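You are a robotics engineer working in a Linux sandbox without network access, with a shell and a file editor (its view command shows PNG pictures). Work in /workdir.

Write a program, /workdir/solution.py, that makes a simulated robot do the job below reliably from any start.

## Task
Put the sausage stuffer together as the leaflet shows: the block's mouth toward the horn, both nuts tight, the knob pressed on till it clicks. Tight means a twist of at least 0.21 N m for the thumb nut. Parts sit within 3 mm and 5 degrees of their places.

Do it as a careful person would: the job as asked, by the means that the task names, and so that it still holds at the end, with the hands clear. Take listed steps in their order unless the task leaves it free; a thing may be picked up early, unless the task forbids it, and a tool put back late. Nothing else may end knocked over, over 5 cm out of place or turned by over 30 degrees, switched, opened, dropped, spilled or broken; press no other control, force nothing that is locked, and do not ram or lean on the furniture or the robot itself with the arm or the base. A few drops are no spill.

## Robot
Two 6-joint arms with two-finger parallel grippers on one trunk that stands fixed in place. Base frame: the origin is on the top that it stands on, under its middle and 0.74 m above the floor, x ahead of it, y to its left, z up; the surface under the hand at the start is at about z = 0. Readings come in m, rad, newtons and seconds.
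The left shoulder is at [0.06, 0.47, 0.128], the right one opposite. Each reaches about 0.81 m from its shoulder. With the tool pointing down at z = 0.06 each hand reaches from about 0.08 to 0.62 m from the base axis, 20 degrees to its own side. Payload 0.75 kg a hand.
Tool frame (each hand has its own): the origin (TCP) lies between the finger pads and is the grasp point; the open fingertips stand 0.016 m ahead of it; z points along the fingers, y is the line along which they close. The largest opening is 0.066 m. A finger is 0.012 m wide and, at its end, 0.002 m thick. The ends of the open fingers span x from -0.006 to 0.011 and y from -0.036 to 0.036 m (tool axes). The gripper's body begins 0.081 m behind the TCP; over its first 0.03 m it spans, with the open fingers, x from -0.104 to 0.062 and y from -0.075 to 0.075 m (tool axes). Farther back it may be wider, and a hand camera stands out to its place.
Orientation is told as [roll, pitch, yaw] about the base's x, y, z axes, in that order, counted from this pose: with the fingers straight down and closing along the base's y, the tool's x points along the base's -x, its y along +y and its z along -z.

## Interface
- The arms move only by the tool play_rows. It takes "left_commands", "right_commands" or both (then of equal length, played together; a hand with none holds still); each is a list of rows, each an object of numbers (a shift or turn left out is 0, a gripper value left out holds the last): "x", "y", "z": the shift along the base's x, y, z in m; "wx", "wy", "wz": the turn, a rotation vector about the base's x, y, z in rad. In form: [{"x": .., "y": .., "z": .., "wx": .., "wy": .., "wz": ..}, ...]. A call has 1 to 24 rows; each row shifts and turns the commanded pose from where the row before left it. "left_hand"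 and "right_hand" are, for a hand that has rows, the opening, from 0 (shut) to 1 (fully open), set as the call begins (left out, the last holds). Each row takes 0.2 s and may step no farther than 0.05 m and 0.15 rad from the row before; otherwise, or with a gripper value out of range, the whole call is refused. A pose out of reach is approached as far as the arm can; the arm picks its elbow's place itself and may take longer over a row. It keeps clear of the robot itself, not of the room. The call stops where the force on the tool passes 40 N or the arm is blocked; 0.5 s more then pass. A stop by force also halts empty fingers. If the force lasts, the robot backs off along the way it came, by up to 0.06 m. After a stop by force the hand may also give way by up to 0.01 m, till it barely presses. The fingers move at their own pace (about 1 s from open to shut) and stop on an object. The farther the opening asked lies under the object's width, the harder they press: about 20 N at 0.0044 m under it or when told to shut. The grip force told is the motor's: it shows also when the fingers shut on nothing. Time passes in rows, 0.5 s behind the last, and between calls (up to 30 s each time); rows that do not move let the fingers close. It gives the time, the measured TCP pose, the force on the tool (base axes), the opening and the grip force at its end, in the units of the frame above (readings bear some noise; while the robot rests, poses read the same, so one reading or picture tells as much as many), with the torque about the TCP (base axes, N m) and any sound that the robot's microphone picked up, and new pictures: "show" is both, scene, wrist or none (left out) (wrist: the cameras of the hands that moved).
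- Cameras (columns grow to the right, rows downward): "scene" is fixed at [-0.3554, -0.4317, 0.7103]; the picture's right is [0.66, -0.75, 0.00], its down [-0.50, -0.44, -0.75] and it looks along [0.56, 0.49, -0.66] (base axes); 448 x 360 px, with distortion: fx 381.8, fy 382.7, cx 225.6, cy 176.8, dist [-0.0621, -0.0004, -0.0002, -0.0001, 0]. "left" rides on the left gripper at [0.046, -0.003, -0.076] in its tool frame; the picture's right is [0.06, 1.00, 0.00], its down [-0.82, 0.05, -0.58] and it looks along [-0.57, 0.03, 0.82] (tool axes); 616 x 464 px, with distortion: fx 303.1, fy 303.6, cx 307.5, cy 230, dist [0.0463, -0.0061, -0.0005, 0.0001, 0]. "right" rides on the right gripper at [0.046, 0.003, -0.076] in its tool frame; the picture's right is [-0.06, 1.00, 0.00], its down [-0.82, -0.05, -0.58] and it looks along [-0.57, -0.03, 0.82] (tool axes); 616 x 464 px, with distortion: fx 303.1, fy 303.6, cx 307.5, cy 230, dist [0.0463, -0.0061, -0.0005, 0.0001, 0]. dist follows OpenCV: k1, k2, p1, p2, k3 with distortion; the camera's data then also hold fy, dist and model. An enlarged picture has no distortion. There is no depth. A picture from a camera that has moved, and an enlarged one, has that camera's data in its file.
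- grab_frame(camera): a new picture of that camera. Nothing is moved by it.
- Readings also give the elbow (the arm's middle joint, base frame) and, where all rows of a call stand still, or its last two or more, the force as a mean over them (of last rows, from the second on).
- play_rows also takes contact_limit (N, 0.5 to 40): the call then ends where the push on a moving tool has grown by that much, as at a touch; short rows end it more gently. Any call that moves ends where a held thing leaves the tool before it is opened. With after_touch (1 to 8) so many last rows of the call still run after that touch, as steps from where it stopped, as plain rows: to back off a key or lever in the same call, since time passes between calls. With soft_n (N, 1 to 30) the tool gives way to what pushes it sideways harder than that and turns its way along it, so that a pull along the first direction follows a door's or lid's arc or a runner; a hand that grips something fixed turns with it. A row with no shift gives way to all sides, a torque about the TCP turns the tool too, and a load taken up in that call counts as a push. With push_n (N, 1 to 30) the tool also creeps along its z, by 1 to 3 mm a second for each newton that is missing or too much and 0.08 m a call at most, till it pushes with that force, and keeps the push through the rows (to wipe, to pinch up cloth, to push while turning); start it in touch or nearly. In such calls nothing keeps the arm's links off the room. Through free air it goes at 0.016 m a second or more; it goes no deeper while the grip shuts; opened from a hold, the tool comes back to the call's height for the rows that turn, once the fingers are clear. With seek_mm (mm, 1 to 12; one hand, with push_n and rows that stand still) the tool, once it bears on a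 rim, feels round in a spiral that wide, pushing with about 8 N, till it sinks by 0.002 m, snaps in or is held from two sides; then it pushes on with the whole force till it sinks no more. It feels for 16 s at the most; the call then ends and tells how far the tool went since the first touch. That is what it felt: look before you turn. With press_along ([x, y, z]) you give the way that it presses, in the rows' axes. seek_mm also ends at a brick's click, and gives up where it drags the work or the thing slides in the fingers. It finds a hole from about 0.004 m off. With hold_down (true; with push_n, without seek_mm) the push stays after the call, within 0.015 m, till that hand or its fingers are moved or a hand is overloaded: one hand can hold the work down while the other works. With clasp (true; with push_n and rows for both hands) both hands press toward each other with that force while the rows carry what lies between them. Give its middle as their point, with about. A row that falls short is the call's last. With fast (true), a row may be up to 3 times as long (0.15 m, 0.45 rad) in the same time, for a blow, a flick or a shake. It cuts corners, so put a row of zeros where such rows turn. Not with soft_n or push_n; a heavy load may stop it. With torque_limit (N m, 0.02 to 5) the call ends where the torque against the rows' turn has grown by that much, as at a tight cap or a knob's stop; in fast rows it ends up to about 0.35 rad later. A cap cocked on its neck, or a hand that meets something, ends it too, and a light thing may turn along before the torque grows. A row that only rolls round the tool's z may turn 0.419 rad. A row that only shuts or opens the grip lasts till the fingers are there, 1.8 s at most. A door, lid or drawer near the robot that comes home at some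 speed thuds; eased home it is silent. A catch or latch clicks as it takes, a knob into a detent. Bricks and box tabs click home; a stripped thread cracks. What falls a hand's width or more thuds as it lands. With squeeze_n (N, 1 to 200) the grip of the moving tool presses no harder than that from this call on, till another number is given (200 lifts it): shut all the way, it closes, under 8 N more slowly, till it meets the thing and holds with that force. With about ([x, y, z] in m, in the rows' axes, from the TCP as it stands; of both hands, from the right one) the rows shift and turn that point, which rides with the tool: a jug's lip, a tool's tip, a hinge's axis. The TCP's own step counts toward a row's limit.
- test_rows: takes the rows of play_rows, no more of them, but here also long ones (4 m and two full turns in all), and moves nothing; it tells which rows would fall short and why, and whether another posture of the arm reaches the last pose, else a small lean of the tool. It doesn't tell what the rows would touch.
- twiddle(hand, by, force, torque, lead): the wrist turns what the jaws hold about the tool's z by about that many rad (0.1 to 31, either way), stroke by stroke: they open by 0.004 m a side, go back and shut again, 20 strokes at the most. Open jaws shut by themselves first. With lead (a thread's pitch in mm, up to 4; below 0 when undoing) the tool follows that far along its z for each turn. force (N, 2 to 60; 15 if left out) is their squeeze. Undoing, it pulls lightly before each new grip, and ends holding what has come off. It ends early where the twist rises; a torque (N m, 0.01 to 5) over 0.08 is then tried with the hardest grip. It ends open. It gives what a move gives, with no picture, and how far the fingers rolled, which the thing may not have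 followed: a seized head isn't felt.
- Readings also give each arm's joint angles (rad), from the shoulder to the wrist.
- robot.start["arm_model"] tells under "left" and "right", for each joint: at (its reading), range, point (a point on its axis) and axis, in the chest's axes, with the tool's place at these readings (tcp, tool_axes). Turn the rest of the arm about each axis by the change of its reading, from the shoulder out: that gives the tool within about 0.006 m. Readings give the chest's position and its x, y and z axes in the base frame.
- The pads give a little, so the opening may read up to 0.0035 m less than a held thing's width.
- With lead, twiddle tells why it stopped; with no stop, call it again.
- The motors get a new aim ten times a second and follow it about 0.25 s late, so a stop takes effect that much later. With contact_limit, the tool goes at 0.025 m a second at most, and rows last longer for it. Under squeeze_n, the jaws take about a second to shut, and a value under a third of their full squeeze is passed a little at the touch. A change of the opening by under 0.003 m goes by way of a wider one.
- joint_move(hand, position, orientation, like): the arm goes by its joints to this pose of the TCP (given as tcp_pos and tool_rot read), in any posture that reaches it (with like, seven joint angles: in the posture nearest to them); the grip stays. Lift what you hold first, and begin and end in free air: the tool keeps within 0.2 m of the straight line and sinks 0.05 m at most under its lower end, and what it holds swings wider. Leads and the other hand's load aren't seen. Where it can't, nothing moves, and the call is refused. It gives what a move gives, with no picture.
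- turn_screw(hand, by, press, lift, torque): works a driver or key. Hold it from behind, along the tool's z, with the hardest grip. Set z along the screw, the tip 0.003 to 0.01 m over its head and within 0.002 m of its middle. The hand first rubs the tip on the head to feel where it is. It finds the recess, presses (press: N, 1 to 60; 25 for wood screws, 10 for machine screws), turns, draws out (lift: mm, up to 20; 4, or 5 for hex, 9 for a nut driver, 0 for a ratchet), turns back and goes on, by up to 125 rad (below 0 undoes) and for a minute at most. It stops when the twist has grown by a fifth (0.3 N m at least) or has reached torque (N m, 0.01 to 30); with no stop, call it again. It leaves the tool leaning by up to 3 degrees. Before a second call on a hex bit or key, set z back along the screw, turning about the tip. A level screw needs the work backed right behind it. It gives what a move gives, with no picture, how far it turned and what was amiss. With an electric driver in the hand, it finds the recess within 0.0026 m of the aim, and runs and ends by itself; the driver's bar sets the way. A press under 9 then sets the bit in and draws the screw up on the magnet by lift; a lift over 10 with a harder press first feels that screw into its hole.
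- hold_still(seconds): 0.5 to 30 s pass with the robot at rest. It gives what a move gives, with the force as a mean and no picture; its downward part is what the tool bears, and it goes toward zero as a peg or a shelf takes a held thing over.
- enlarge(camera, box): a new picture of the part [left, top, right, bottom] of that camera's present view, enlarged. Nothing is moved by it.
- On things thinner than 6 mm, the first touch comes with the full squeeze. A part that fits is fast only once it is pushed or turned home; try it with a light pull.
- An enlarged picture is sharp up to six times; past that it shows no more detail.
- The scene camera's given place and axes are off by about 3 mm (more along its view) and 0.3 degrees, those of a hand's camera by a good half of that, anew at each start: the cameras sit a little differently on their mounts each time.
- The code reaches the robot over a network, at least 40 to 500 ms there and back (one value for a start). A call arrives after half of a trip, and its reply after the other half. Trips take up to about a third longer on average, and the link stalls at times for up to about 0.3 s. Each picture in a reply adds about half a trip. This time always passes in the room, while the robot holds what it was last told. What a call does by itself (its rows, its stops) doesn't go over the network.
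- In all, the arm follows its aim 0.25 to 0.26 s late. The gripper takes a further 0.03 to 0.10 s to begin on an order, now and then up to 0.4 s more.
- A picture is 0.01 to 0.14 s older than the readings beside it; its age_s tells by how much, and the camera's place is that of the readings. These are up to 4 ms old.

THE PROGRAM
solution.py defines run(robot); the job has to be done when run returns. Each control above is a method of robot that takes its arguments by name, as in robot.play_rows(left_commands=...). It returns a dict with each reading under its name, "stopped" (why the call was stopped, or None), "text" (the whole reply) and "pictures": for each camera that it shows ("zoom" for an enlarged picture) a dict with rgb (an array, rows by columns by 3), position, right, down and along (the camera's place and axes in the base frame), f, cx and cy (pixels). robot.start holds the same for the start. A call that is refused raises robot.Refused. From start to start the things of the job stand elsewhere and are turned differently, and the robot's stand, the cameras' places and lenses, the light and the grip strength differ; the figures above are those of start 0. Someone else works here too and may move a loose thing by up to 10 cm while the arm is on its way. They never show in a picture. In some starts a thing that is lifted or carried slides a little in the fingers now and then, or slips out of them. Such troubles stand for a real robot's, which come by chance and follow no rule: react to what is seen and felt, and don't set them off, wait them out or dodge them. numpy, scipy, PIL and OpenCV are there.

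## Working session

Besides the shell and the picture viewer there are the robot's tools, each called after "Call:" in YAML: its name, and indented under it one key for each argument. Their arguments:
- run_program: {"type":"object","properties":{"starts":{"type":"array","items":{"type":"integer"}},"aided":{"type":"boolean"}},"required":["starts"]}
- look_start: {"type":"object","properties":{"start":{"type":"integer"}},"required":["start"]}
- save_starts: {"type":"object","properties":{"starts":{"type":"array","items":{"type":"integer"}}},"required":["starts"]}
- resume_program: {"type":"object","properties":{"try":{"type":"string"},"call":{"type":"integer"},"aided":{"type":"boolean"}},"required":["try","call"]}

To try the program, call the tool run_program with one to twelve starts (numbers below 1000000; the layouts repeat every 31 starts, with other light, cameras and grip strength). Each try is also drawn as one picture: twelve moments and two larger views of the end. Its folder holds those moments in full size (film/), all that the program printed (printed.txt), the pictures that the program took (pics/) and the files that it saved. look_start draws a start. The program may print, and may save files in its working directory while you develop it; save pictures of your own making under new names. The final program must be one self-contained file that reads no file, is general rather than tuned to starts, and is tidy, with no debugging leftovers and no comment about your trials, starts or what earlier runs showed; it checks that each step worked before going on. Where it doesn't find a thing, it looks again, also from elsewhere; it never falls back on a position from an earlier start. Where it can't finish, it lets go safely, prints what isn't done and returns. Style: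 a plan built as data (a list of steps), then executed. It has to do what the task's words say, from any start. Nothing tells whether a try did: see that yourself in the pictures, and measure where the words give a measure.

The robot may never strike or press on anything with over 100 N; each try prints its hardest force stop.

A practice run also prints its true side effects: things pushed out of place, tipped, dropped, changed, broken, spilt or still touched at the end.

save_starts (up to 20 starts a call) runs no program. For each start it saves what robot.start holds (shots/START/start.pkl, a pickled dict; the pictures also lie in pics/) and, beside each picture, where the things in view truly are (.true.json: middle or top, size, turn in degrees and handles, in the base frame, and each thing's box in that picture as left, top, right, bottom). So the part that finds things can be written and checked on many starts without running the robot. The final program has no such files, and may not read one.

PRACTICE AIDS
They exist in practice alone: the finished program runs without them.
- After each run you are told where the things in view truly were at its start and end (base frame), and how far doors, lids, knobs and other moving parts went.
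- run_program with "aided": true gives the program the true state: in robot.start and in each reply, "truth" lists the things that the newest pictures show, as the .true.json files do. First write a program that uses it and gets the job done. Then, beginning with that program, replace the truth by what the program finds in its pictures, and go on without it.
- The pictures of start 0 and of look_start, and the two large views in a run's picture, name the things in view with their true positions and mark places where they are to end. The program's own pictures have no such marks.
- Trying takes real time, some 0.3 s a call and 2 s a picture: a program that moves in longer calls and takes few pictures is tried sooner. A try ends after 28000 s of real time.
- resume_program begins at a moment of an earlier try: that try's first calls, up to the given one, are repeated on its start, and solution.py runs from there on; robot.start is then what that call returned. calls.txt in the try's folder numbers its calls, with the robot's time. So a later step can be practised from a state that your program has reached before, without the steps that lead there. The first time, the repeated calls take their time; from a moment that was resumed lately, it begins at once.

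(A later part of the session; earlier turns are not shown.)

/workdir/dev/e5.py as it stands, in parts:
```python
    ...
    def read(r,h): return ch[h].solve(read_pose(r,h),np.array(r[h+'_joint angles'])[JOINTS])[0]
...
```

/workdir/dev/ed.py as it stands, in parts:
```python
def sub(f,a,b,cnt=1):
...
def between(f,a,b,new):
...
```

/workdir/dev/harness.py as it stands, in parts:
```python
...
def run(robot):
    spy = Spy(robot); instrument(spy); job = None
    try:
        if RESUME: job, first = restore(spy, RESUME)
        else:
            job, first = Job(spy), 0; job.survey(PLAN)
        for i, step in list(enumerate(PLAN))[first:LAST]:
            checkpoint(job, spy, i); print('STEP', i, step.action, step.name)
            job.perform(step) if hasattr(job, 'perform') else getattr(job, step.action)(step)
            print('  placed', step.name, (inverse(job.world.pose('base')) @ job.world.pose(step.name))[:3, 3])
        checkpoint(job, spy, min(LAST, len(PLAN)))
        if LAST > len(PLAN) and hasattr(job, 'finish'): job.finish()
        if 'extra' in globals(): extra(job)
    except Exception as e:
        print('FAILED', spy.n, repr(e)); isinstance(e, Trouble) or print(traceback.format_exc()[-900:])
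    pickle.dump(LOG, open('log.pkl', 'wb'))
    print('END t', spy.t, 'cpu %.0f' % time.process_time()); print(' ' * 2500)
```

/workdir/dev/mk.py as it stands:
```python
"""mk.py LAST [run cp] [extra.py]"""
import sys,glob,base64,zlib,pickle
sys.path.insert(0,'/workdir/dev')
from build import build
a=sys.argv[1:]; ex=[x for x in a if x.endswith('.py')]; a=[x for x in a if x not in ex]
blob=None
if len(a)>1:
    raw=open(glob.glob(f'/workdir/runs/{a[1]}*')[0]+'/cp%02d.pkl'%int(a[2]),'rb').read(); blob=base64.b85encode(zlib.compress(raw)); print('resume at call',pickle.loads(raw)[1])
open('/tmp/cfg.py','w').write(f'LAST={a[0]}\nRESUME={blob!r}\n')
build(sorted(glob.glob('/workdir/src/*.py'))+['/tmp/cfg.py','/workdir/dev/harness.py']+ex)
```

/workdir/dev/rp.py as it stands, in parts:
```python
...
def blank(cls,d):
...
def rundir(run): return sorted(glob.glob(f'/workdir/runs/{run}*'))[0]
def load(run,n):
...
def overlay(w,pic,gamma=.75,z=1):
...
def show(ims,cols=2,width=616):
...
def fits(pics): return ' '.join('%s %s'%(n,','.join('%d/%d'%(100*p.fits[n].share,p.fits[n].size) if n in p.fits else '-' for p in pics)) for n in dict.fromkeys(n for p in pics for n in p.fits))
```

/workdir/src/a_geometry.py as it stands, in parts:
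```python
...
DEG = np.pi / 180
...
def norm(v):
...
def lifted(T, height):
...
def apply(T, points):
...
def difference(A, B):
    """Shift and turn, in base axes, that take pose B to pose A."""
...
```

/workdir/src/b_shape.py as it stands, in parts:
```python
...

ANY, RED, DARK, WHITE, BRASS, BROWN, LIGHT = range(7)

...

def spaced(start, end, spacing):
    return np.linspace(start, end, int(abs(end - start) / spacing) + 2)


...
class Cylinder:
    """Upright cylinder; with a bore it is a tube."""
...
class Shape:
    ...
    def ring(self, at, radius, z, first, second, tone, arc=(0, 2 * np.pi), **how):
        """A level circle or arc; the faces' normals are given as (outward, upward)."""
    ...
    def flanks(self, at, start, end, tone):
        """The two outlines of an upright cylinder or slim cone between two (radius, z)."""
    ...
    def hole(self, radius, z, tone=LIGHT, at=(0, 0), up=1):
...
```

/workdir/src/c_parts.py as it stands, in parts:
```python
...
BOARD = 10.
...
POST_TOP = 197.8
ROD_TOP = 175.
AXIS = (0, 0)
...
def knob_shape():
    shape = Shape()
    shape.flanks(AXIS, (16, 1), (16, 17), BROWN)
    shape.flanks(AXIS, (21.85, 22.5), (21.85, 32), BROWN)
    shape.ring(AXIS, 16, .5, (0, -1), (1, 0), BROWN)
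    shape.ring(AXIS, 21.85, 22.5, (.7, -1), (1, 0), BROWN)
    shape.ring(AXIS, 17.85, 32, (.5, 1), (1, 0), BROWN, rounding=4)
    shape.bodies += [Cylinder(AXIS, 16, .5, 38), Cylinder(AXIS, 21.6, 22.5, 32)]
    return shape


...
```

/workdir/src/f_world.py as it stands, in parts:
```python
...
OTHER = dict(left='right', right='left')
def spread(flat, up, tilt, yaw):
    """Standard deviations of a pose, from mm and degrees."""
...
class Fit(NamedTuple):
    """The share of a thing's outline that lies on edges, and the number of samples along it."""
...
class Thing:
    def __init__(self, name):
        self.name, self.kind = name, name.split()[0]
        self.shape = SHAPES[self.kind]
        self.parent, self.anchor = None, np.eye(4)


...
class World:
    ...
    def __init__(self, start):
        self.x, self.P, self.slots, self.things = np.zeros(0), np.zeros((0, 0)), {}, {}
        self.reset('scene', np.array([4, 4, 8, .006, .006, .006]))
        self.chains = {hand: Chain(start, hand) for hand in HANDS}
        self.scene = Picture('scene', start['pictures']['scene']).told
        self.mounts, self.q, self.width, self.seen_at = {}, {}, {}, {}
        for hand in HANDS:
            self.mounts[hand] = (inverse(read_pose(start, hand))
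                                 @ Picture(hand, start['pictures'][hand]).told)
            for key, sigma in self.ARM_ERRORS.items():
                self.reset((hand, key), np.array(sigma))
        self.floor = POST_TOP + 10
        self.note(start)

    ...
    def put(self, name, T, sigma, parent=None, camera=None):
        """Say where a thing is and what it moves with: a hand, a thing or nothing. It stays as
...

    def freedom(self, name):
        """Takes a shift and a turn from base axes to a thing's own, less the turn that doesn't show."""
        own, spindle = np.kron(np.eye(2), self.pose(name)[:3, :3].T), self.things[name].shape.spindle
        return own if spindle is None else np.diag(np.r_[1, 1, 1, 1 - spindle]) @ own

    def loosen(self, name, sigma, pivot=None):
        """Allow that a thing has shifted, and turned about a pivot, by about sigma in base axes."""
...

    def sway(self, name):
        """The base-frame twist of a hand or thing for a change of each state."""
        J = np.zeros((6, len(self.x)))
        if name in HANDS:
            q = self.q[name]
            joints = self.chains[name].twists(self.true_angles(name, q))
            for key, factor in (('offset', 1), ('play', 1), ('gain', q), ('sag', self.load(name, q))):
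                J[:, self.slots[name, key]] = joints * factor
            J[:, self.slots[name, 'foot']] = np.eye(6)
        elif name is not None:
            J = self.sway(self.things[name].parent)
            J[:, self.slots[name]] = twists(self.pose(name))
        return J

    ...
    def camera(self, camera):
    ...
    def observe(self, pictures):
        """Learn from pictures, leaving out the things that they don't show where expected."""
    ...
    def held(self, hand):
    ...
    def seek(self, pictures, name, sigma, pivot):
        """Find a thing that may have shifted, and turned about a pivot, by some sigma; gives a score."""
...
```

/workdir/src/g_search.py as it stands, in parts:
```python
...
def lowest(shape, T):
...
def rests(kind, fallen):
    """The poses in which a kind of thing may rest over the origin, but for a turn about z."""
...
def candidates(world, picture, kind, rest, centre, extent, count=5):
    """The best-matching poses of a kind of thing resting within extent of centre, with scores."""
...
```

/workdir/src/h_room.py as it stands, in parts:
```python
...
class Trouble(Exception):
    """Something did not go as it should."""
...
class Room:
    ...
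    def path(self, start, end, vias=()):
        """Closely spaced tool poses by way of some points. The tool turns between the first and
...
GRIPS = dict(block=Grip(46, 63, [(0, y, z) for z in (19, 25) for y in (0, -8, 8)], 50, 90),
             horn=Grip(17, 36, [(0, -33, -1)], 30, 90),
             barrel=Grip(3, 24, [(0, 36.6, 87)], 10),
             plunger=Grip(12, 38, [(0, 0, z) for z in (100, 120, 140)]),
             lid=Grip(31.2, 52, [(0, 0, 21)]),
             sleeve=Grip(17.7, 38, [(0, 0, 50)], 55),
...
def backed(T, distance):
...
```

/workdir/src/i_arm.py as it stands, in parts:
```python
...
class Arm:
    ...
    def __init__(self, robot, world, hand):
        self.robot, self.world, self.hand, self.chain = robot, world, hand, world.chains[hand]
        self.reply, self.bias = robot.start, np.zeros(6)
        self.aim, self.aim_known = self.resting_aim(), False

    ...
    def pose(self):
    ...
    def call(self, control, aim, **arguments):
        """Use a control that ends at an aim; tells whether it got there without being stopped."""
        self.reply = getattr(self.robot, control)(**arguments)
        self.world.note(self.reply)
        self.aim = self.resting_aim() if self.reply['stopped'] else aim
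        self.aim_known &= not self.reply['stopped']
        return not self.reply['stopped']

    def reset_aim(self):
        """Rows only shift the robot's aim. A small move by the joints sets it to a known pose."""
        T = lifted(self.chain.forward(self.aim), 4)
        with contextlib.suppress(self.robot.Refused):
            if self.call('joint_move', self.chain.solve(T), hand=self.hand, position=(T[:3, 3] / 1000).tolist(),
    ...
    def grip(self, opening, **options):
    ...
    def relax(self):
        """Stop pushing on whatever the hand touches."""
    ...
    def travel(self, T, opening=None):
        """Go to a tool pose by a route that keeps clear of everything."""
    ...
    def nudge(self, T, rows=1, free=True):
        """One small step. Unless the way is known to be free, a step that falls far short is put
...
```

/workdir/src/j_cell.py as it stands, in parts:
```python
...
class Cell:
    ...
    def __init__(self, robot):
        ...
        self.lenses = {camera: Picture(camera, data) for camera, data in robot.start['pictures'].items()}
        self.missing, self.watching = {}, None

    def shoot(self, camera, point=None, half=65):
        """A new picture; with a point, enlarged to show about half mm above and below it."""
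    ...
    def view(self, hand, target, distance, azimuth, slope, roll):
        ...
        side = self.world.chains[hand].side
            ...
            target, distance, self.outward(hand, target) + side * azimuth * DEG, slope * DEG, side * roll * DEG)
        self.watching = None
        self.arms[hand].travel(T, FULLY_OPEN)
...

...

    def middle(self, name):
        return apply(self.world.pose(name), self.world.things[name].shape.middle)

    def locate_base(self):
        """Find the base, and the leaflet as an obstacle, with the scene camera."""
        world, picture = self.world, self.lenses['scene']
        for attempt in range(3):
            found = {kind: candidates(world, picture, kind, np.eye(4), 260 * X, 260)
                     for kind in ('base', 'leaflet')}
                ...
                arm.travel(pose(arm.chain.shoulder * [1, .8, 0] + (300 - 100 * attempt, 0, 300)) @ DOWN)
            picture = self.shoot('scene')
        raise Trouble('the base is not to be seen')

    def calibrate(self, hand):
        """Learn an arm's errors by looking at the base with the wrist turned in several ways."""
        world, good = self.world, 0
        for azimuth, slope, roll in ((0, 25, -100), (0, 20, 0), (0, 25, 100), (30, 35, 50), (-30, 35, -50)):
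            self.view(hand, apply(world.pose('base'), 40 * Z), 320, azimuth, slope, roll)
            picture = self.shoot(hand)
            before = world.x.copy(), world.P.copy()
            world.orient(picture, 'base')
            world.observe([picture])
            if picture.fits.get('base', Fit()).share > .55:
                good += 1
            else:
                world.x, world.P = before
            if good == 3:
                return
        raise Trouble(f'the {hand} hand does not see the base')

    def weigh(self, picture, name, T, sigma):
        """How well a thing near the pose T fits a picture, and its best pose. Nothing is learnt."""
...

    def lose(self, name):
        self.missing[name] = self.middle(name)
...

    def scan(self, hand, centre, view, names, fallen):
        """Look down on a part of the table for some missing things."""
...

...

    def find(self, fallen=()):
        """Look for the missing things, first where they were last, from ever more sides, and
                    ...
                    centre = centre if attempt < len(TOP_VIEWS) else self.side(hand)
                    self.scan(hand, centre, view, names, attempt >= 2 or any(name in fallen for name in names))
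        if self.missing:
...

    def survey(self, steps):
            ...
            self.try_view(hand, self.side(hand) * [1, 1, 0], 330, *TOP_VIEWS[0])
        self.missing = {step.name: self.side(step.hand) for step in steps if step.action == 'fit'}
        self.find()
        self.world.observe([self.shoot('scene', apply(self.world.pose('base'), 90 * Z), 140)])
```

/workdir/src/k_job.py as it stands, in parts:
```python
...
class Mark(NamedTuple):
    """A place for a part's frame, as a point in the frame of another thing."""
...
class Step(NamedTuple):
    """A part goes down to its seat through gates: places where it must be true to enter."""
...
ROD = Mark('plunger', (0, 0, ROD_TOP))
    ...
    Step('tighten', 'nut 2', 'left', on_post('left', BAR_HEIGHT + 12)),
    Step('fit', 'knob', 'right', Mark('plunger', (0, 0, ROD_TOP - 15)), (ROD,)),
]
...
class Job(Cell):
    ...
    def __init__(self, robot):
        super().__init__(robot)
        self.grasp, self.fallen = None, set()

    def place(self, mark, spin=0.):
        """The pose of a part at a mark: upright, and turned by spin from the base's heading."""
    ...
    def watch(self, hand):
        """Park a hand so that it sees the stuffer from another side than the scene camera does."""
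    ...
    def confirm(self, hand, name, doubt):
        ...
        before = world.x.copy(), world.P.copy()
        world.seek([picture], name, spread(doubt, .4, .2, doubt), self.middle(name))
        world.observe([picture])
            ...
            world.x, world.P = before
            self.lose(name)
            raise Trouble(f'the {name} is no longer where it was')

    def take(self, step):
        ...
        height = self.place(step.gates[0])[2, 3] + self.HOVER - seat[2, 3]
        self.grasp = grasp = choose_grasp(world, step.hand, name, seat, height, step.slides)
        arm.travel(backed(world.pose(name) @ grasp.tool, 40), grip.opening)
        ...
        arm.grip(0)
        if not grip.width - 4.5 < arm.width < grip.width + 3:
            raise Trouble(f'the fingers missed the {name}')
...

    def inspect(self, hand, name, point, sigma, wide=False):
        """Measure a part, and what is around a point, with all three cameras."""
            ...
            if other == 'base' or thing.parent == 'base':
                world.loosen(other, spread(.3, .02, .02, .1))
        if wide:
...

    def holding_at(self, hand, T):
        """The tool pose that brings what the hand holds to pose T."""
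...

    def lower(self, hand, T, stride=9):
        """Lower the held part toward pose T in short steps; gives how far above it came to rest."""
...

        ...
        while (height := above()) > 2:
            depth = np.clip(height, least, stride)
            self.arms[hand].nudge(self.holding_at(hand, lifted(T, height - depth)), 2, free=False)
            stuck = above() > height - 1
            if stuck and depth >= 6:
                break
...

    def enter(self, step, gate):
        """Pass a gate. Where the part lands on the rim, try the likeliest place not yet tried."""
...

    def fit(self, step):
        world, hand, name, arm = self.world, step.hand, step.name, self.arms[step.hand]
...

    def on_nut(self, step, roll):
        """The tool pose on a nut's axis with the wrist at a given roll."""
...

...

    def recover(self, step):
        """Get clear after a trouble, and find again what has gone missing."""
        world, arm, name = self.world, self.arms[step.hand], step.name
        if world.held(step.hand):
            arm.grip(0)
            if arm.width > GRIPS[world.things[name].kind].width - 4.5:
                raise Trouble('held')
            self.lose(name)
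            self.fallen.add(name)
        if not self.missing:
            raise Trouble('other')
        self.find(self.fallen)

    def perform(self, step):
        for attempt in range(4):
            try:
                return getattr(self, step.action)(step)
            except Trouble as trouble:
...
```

View /workdir/pics/m.png

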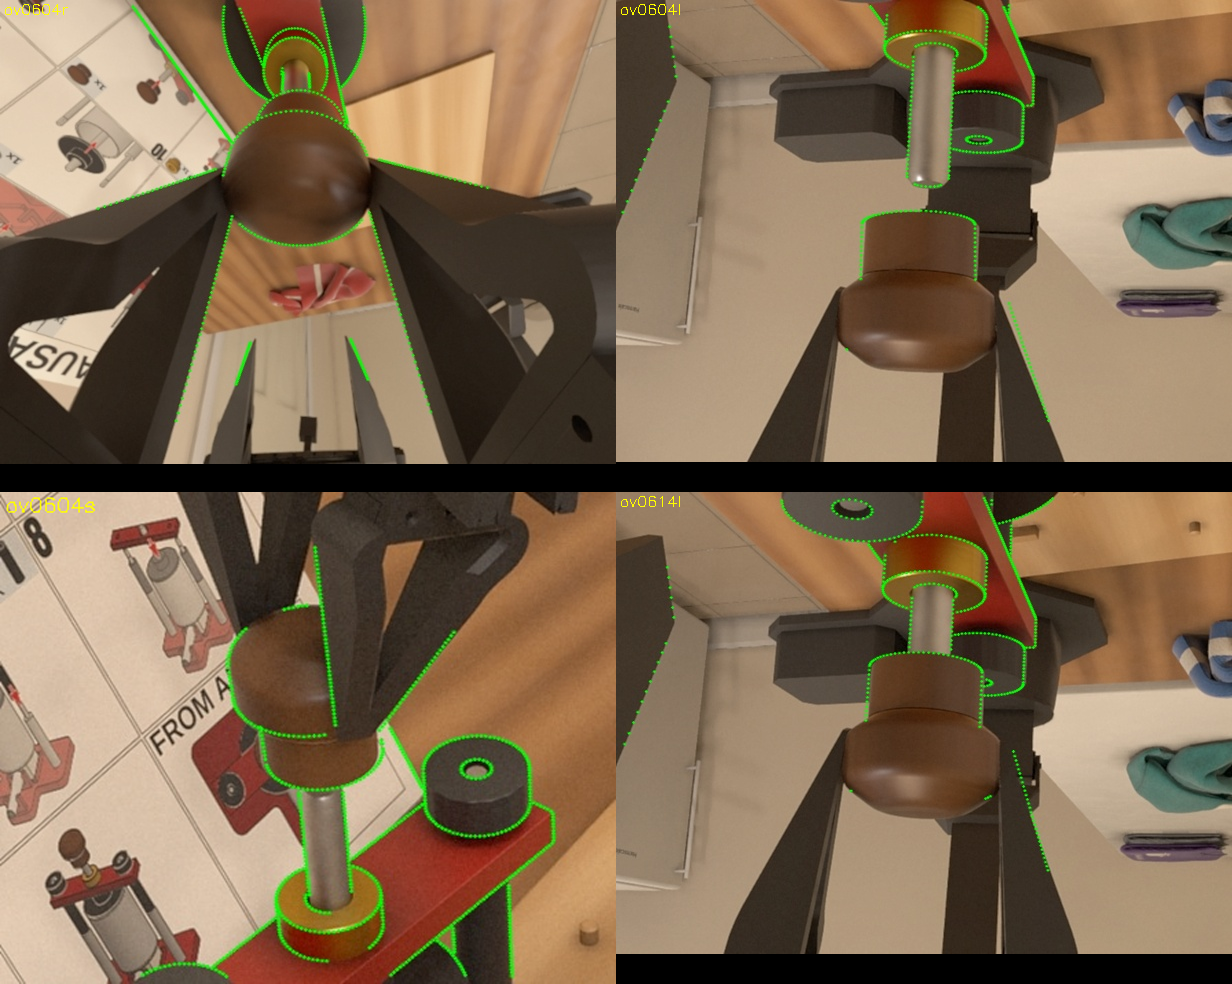

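```bash
cd /workdir; for s in 0 3 4 5; do grep -E "grip [0-9]+ 0 " runs/012_start$s/printed.txt | awk '{printf "%.1f ", $4}'; echo; done; python3 - <<'EOF'
import sys; sys.path.insert(0,'dev')
from rp import *
for n in (5,7,9,13,17,20,21):
    w,p,a,tr=load('012_start9',n); print(n,[t['centre'] for t in tr if 'block' in t['name']], end=' ')
EOF
grep -h "placed" runs/012_start[35]/printed.txt | tr -d '\n'; grep -h -E "^    look.* (lrs|rls) " runs/012_start3/printed.txt | sed -E 's/\[[^]]*\]//g' | cut -c1-250
```

```text
45.2 16.4 3.4 11.2 28.9 16.4 16.9 16.9 
45.1 16.3 3.0 11.1 28.5 16.6 15.9 33.3 27.0 29.6 29.6 
45.1 16.4 2.1 11.1 28.8 16.8 16.8 33.6 33.6 
45.2 16.4 3.2 11.2 30.4 16.4 16.0 33.2 27.2 30.8 30.8 
5 [[0.075, 0.215, 0.031]] 7 [[0.075, 0.215, 0.031]] 9 [[0.075, 0.215, 0.031]] 13 [[0.075, 0.215, 0.031]] 17 [[0.075, 0.215, 0.031]] 20 [[0.075, 0.215, 0.031]] 21 [[0.075, 0.215, 0.031]]   placed block [0.3 0.1 15.6]  placed horn [-0.3 -24.1 34.7]  placed barrel [0.3 -0.0 49.4]  placed plunger [1.4 -0.7 57.6]  placed lid [0.9 -0.6 143.6]  placed sleeve 1 [63.8 -0.6 109.2]  placed sleeve 2 [-63.6 0.1 109.1]  placed bar [-1.0 -1.1 169.9]  placed bush [-1.5 -0.8 171.5]  placed block [0.3 0.5 15.5]  placed horn [-0.7 -23.5 34.2]  placed barrel [-0.1 0.6 49.7]  placed plunger [-0.1 1.0 57.6]  placed lid [0.1 1.5 143.0]  placed sleeve 1 [63.6 0.5 108.8]  placed sleeve 2 [-63.9 0.2 108.8]  placed bar [-0.6 0.4 169.6]  placed bush [-1.2 1.8 171.3]    look 47 lrs base 95/305,90/458,83/311 block 90/173,99/158,99/94
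    look 62 lrs base 90/391,92/498,88/340 block 99/176,98/135,78/108
    look 77 rls base 87/97,83/188,88/255 block 99/24,64/80,57/63 plunger 0/0,-,59/11 horn 92/89,97/15,73/86
    look 98 rls base 88/141,86/88,94/157 block 99/82,72/54,38/40 horn 84/127,66/9,81/104
    look 111 lrs base 83/152,92/355,90/326 block 37/12,86/42,10/30 barrel 67/289,77/111,81/154 horn 83/53,71/60,91/81
    look 125 lrs base 77/176,91/308,90/275 block 95/24,-,7/6 barrel 75/324,84/330,81/237 horn 61/35,75/58,98/15
    look 137 lrs base 79/54,84/142,81/209 barrel 58/71,83/160,80/170 plunger 79/231,92/334,76/341 horn 99/5,-,-
    look 161 lrs base 89/43,89/219,84/219 barrel 62/233,88/282,82/276 plunger 72/119,95/126,94/90 horn 98/13,56/25,-
    look 174 lrs base 95/34,79/61,92/54 barrel 59/58,-,93/92 plunger 10/5,98/82,91/44 lid 80/204,51/246,74/174 horn 49/20,-,-
    look 194 lrs base 90/87,90/153,83/174 barrel 74/12,97/45,99/30 plunger 78/59,99/79,95/17 lid 85/178,87/160,87/178 horn 73/31,-,-
    look 206 rls base 85/147,83/84,84/199 barrel 79/30,-,99/29 plunger 97/28,87/99,93/69 lid 99/10,83/117,85/164 horn 80/25,-,- sleeve 1 86/60,95/88,73/61
    look 228 rls base 83/150,87/82,81/213 block -,-,93/28 barrel 71/18,50/37,95/87 plunger 93/78,93/63,- lid 74/89,89/186,91/83 horn 91/15,-,96/31 sleeve 1 74/39,90/106,81/71
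    look 239 rls base 87/87,73/85,- barrel 70/16,61/11,- plunger -,88/98,- lid 99/3,87/128,- horn 60/37,-,- sleeve 2 93/57,99/76,-
    look 258 rls base 90/151,88/71,55/27 barrel 60/34,79/39,- plunger 99/7,-,94/64 lid 97/39,24/21,86/71 horn 69/56,-,- sleeve 2 85/51,93/19,-
    look 269 rls base 95/11,76/57,67/30 plunger -,87/81,96/43 lid -,-,71/85 horn 82/22,-,- sleeve 1 -,99/3,- sleeve 2 -,-,91/58 bar 89/178,97/263,97/154
    look 294 rls base 90/31,83/75,80/58 barrel 81/4,67/51,99/21 plunger 95/64,88/56,95/36 lid 97/75,97/72,85/86 horn 88/46,-,- sleeve 1 -,96/77,71/11 sleeve 2 -,96/58,99/18 bar 94/166,94/282,89/190
    look 305 rls base 99/11,84/42,68/19 plunger 99/27,87/79,91/50 lid 99/60,-,74/29 sleeve 2 -,-,99/16 bar 94/92,97/119,90/144 bush 76/109,73/75,59/52
    look 328 rls base 86/29,84/63,80/50 barrel 45/9,70/41,99/17 plunger 78/47,14/62,4/13 lid 96/71,76/55,82/71 horn 95/20,-,- sleeve 1 -,96/81,99/4 sleeve 2 -,95/48,99/18 bar 97/114,95/262,90/172 bush 88/79,79/103,92/81
    look 339 rls base 83/121,86/25,84/52 barrel 50/6,-,98/29 plunger 85/40,15/62,0/0 lid 99/11,99/16,76/46 horn 72/37,-,- sleeve 1 82/0,89/21,97/28 sleeve 2 -,-,99/16 bar 84/99,96/154,87/119 bush 81/49,74/107,91/38 nut 1 88/72,56/49,93/37
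```

```bash
cd /workdir; cat > /tmp/e.py <<'EOF'
import sys; sys.path.insert(0,'/workdir/dev')
from ed import *
f='src/c_parts.py'
between(f,"    shape.flanks(AXIS, (16, 1)","    shape.bodies += [Cylinder(AXIS, 16, .5, 38)",'''    shape.flanks(AXIS, (16, 1), (16, 17), ANY)
    shape.flanks(AXIS, (21.85, 22.5), (21.85, 32), ANY)
    shape.ring(AXIS, 16, .5, (0, -1), (1, 0), ANY)
    shape.ring(AXIS, 21.85, 22.5, (.7, -1), (1, 0), ANY)
    shape.ring(AXIS, 17.85, 32, (.8, 1), (1, 0), ANY, rounding=4)
    shape.ring(AXIS, 13, 41.7, (0, 1), (1, 1), ANY)
    shape.hole(6.5, .5, ANY, up=-1)
''')
sub(f,'Cylinder(AXIS, 16, .5, 38), Cylinder(AXIS, 21.6, 22.5, 32)]','Cylinder(AXIS, 16, .5, 38), Cylinder(AXIS, 21.6, 22.5, 32), Cylinder(AXIS, 13, 38, 41.7)]')
f='src/b_shape.py'
between(f,'ANY, RED, DARK','def spaced','''ANY, RED, DARK, WHITE, LIGHT = range(5)

# Mix of log r, g, b that is higher on a material than on what lies around it.
TONES = np.array([[0, 0, 0], [1, -1, 0], [-.9, 0, .2], [-.5, 0, 1], [.7, 0, 0]])


''')
f='src/i_arm.py'
sub(f,'''        self.reply, self.bias = robot.start, np.zeros(6)
''','''        self.reply, self.heard, self.bias = robot.start, '', np.zeros(6)
''')
sub(f,'''        self.aim_known &= not self.reply['stopped']
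''','''        self.aim_known &= not self.reply['stopped']
        self.heard += str(self.reply.get('heard', ''))
        name = self.world.held(self.hand)
        if name and self.width < self.world.things[name].least_width:
            self.world.lose(name, fallen=True)
            raise Trouble(f'the {name} has slipped out of the fingers')
''')
f='src/f_world.py'
sub(f,'self.parent, self.anchor = None, np.eye(4)','self.parent, self.anchor, self.least_width = None, np.eye(4), 0.')
sub(f,'''        self.floor = POST_TOP + 10
''','''        self.floor, self.missing, self.fallen = POST_TOP + 10, {}, set()
''')
sub(f,'''    def freedom(self''','''    def lose(self, name, fallen=False):
        self.missing[name] = self.middle(name)
        self.fallen |= {name} if fallen else set()
        del self.things[name]

    def freedom(self''')
sub(f,'''    def sway(self''','''    def middle(self, name):
        return apply(self.pose(name), self.things[name].shape.middle)

    def sway(self''')
f='src/j_cell.py'
sub(f,'self.missing, self.watching = {}, None','self.watching = None')
between(f,'    def middle(self','    def locate_base','')
between(f,'    def lose(self','    def scan','')
for f in ('src/j_cell.py','src/k_job.py'):
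    s=open('/workdir/'+f).read().replace('self.missing','self.world.missing').replace('self.middle(','self.world.middle('); open('/workdir/'+f,'w').write(s)
f='src/j_cell.py'
sub(f,'def find(self, fallen=()):','def find(self):')
sub(f,'any(name in fallen for name in names)','bool(self.world.fallen & set(names))')
between(f,'    def locate_base','        for attempt in range(3):','''    def locate_base(self):
        """Find the base, and the leaflet as an obstacle, with the scene camera."""
        world = self.world
''')
sub(f,'''            found = {kind: candidates''','''            picture = self.shoot('scene')
            found = {kind: candidates''')
sub(f,'''            picture = self.shoot('scene')
        raise Trouble('the base is not to be seen')
''','''        raise Trouble('the base is not to be seen')

    def check_base(self):
        """Make sure of where the base stands, as it may have been pushed."""
        world = self.world
        for doubt in (0, 4, 2):
            picture = self.shoot('scene', apply(world.pose('base'), 90 * Z), 140)
            before = world.x.copy(), world.P.copy()
            if doubt:
                world.seek([picture], 'base', spread(doubt, .1, .05, doubt / 2), world.pose('base')[:3, 3])
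            world.observe([picture])
            fit = picture.fits.get('base', Fit())
            if fit.share > .6 or fit.size < 40:
                return
            world.x, world.P = before
            if doubt == 4:
                self.locate_base()
        raise Trouble('the base is not where it was')
''')
sub(f,"        self.world.observe([self.shoot('scene', apply(self.world.pose('base'), 90 * Z), 140)])\n","")
f='src/k_job.py'
sub(f,"Step('fit', 'knob', 'right', Mark('plunger', (0, 0, ROD_TOP - 15)), (ROD,))","Step('press', 'knob', 'right', Mark('plunger', (0, 0, ROD_TOP - 16)), (ROD,))")
sub('src/j_cell.py',"if step.action == 'fit'","if step.gates")
sub(f,'self.grasp, self.fallen = None, set()','self.grasp = None')
sub(f,'''            self.lose(name)
            raise Trouble(f'the {name} is no longer''','''            world.lose(name)
            raise Trouble(f'the {name} is no longer''')
between(f,'        if not grip.width - 4.5','    def inspect','''        world.things[name].least_width = max(grip.width - 6, .3 * grip.width)
        if not world.things[name].least_width < arm.width < grip.width + 3:
            raise Trouble(f'the fingers missed the {name}')
        world.put(name, T, spread(.8, .5, 1, 1), step.hand)
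        arm.slide(lifted(arm.pose, 24), 8)
        picture = self.shoot(step.hand)
        world.seek([picture], name, spread(1.5, 1.5, 3, 2), arm.pose[:3, 3])
        world.observe([picture])

''')
sub(f,'''        self.grasp = grasp = choose''','''        world.floor = np.clip(lowest(world.things[name].shape, world.pose(name)), 0, BOARD)
        self.grasp = grasp = choose''')
sub(f,'world.loosen(other, spread(.3, .02, .02, .1))',"world.loosen(other, spread(.3, .02, .5 if other == 'plunger' else .02, .1))")
between(f,'    def fit(self','    def on_nut','''    def bring(self, step):
        """Take a part, unless it is in the hand already, and hold it over its first gate."""
        hand, name = step.hand, step.name
        self.watch(OTHER[hand])
        if not self.world.held(hand):
            self.take(step)
        self.check_base()
        gate = self.place(step.gates[0], self.grasp.spin)
        self.arms[hand].travel(self.holding_at(hand, lifted(gate, self.HOVER)))
        if all(self.inspect(hand, name, gate[:3, 3] + 15 * Z, scale * spread(2, 3, 3, 2), wide=True) < .5
               for scale in (1, 3)):
            raise Trouble(f'the {name} is not seen in the fingers')

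    def insert(self, step):
        """Lower the held part through its gates till it bears on its seat or is near enough to slide home."""
        spin, slide = self.grasp.spin, self.grasp.slide
        for gate in step.gates:
            if gate != step.gates[0]:
                self.lower(step.hand, lifted(self.place(gate, spin), 4), 11)
            self.enter(step, gate)
        seat, beyond = lifted(self.place(step.seat, spin), slide), 0 if slide else 4
        for wiggle in (0 * X, X, -X, Y, -Y):
            left = self.lower(step.hand, pose(1.5 * wiggle - beyond * Z) @ seat, 6 + 5 * norm(wiggle)) - beyond
            if left < 2.5:
                return
        raise Trouble(f'the {step.name} sticks {left:.0f} mm above its seat')

    def release(self, step):
        """Let go of a part, and see that it sits in its place."""
        world, name, arm = self.world, step.name, self.arms[step.hand]
        arm.relax()
        world.put(name, lifted(world.pose(name), -self.grasp.slide), spread(.5, .5, .5, .5), 'base')
        arm.grip(GRIPS[world.things[name].kind].width + 12)
        arm.slide(backed(arm.pose, 35))
        share = self.inspect(step.hand, name, world.middle(name), spread(1, 1, 1, 1), wide=True)
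        error = difference(world.pose(name), self.place(step.seat, self.grasp.spin))
        if share < .4 or norm(error[:3]) > 3:
            raise Trouble(f'the {name} is not in its place')

    def fit(self, step):
        self.bring(step)
        self.insert(step)
        self.release(step)

    def press(self, step):
        """Fit a part and push on it, ever harder, till it clicks."""
        arm = self.arms[step.hand]
        self.bring(step)
        arm.heard = ''
        self.enter(step, step.gates[0])
        self.lower(step.hand, self.place(step.seat, self.grasp.spin))
        for depth in range(5, 30, 3):
            arm.nudge(lifted(arm.pose, -depth), 2, free=False)
            if 'snap' in arm.heard or 'click' in arm.heard:
                return self.release(step)
        raise Trouble(f'the {step.name} does not click')

''')
sub(f,'def lower(self, hand, T, stride=9):','def lower(self, hand, T, push=6):')
sub(f,'depth = np.clip(height, least, stride)','depth = max(min(height, 9), least)')
sub(f,'if stuck and depth >= 6:','if stuck and depth >= push:')
between(f,'    def recover(self','    def perform','''    def recover(self, step):
        """Get clear after a trouble, and find again what has gone missing."""
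        world, arm, name = self.world, self.arms[step.hand], step.name
        arm.relax()
        if world.held(step.hand):
            over = self.place(step.gates[0])[:3, 3] + self.HOVER * Z - world.pose(name)[:3, 3]
            if norm(over[:2]) < 20:
                arm.slide(lifted(arm.pose, over[2]), 8)
        elif name in world.things:
            arm.grip(max(arm.width, GRIPS[world.things[name].kind].opening))
            arm.slide(backed(arm.pose, 25))
        self.find()

    def finish(self):
        self.watch(OTHER[self.watching])

''')
f='dev/harness.py'
sub(f,"            job.perform(step) if hasattr(job, 'perform') else getattr(job, step.action)(step)\n","""            job.perform(step)
            p = job.shoot('scene'); job.world.observe([p]); print('    wide', ' '.join('%s %d/%d' % (n, 100 * f.share, f.size) for n, f in p.fits.items() if job.world.things[n].parent is None))
""")
EOF
python3 /tmp/e.py; grep -n "BRASS\|BROWN" src/*.py; python3 dev/mk.py 15
```

```text
2115 lines
```

```bash
cd /workdir; python3 - <<'EOF'
import sys; sys.path.insert(0,'dev')
from rp import *
for run in ('012_start0','012_start3','012_start4','012_start5','012_start9'):
    last=None
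    for f in sorted(glob.glob(rundir(run)+'/look00[1-4]*.pkl')):
        w,p,a,tr=load(run,f)
        if not a and p[0].camera=='right' and p[0].focal[0]<320: last=(w,p[0])
        if a and a[0]=='knob' and a[-1]=='weigh':
            c=blank(Cell,dict(world=w)); print(run,c.weigh(p[0],*a[:3])[0],a[1][:3,3],[(round(s,2),T[:2,3]) for s,T in candidates(last[0],last[1],'knob',rests('knob',False)[0],np.array([130,-230,0]),220)][:3])
w,p,a,tr=load('017_start5',604); w.observe(p); print(fits(p))
EOF
```

```text
012_start0 Fit(share=np.float64(0.9558993075642406), size=np.float64(140.7185064292636)) [188.6 -299.7 10.0] [(0.74, array([188.9, -299.2])), (0.39, array([175.2, -163.9])), (0.37, array([183.8, -224.5]))]
012_start3 Fit(share=np.float64(0.9806392325945918), size=np.float64(137.2413731356187)) [160.3 -282.0 10.0] [(0.79, array([160.3, -281.2])), (0.37, array([176.2, -209.4]))]
012_start4 Fit(share=np.float64(0.9595459959558467), size=np.float64(136.8864397855408)) [187.0 -297.9 10.0] [(0.72, array([187.7, -296.5])), (0.38, array([187.1, -221.9])), (0.36, array([252.5, -282.0]))]
012_start5 Fit(share=np.float64(0.9290740334552171), size=np.float64(143.08863177833467)) [188.6 -302.7 10.0] [(0.75, array([188.9, -301.1])), (0.43, array([185.5, -225.6])), (0.35, array([247.7, -280.7]))]
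012_start9 Fit(share=np.float64(0.9642420293098204), size=np.float64(138.28663955419137)) [177.4 -293.1 10.0] [(0.72, array([178.4, -290.0])), (0.39, array([178.1, -215.8])), (0.39, array([175.7, -154.1]))]
bar 93/46,71/34,92/79 plunger 96/8,87/61,92/37 knob 48/109,38/73,65/75 lid 99/49,-,63/8 bush 75/66,38/77,85/76 nut 1 -,6/58,81/76 left -,99/18,- sleeve 1 -,99/1,99/21 nut 2 -,-,97/16
```

```bash
cd /workdir; python3 - <<'EOF'
import sys; sys.path.insert(0,'dev')
from rp import *
w,p,a,tr=load('017_start5',604); w.seek(p,'knob',spread(2,3,3,2),w.pose('right')[:3,3]); w.observe(p); print(fits(p)); print(w.pose('knob')[:3,2]/DEG)
a=overlay(w,p[0],.55,3)[200:800,490:1290]; b=overlay(w,p[1],.55,2)[360:810,300:900]; c=overlay(w,p[2],.55,2)[180:630,320:920]
show([a,b,c],3,520)
EOF
```

```text
lid 99/49,-,62/8 bar 94/45,70/34,92/79 bush 77/68,37/77,85/76 plunger 96/9,87/61,92/37 knob 67/114,82/73,76/75 left -,99/18,- nut 1 -,9/58,80/76 sleeve 1 -,99/2,99/21 nut 2 -,-,97/16
[-1.2 -1.0 57.3]
```

View /workdir/pics/m.png

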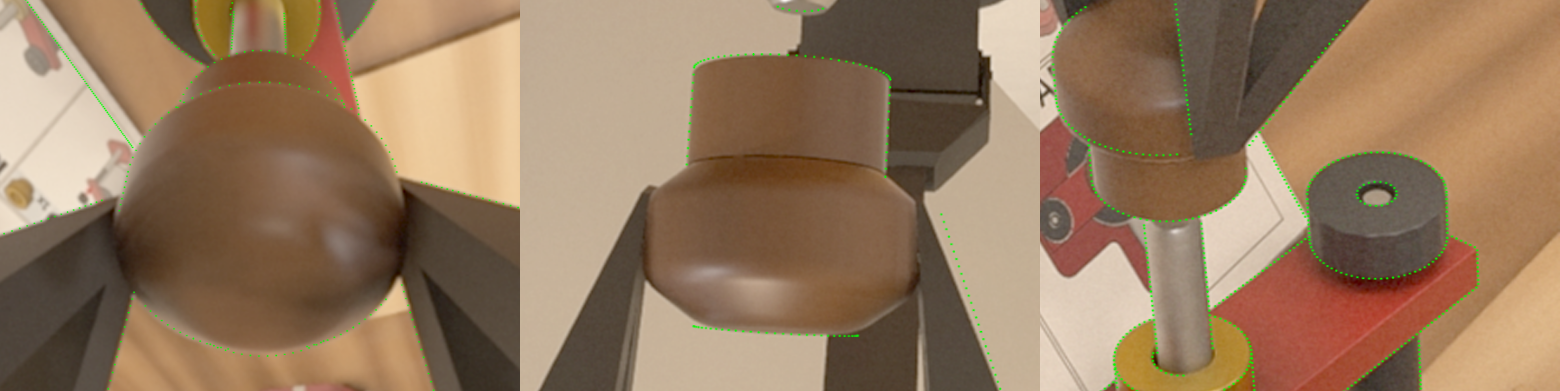

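```bash
cd /workdir; sed -i 's/shape.ring(AXIS, 13, 41.7/shape.ring(AXIS, 12, 41.3/; s/Cylinder(AXIS, 13, 38, 41.7)/Cylinder(AXIS, 12, 38, 41.3)/' src/c_parts.py; python3 dev/mk.py 15
```

```text
2115 lines
```

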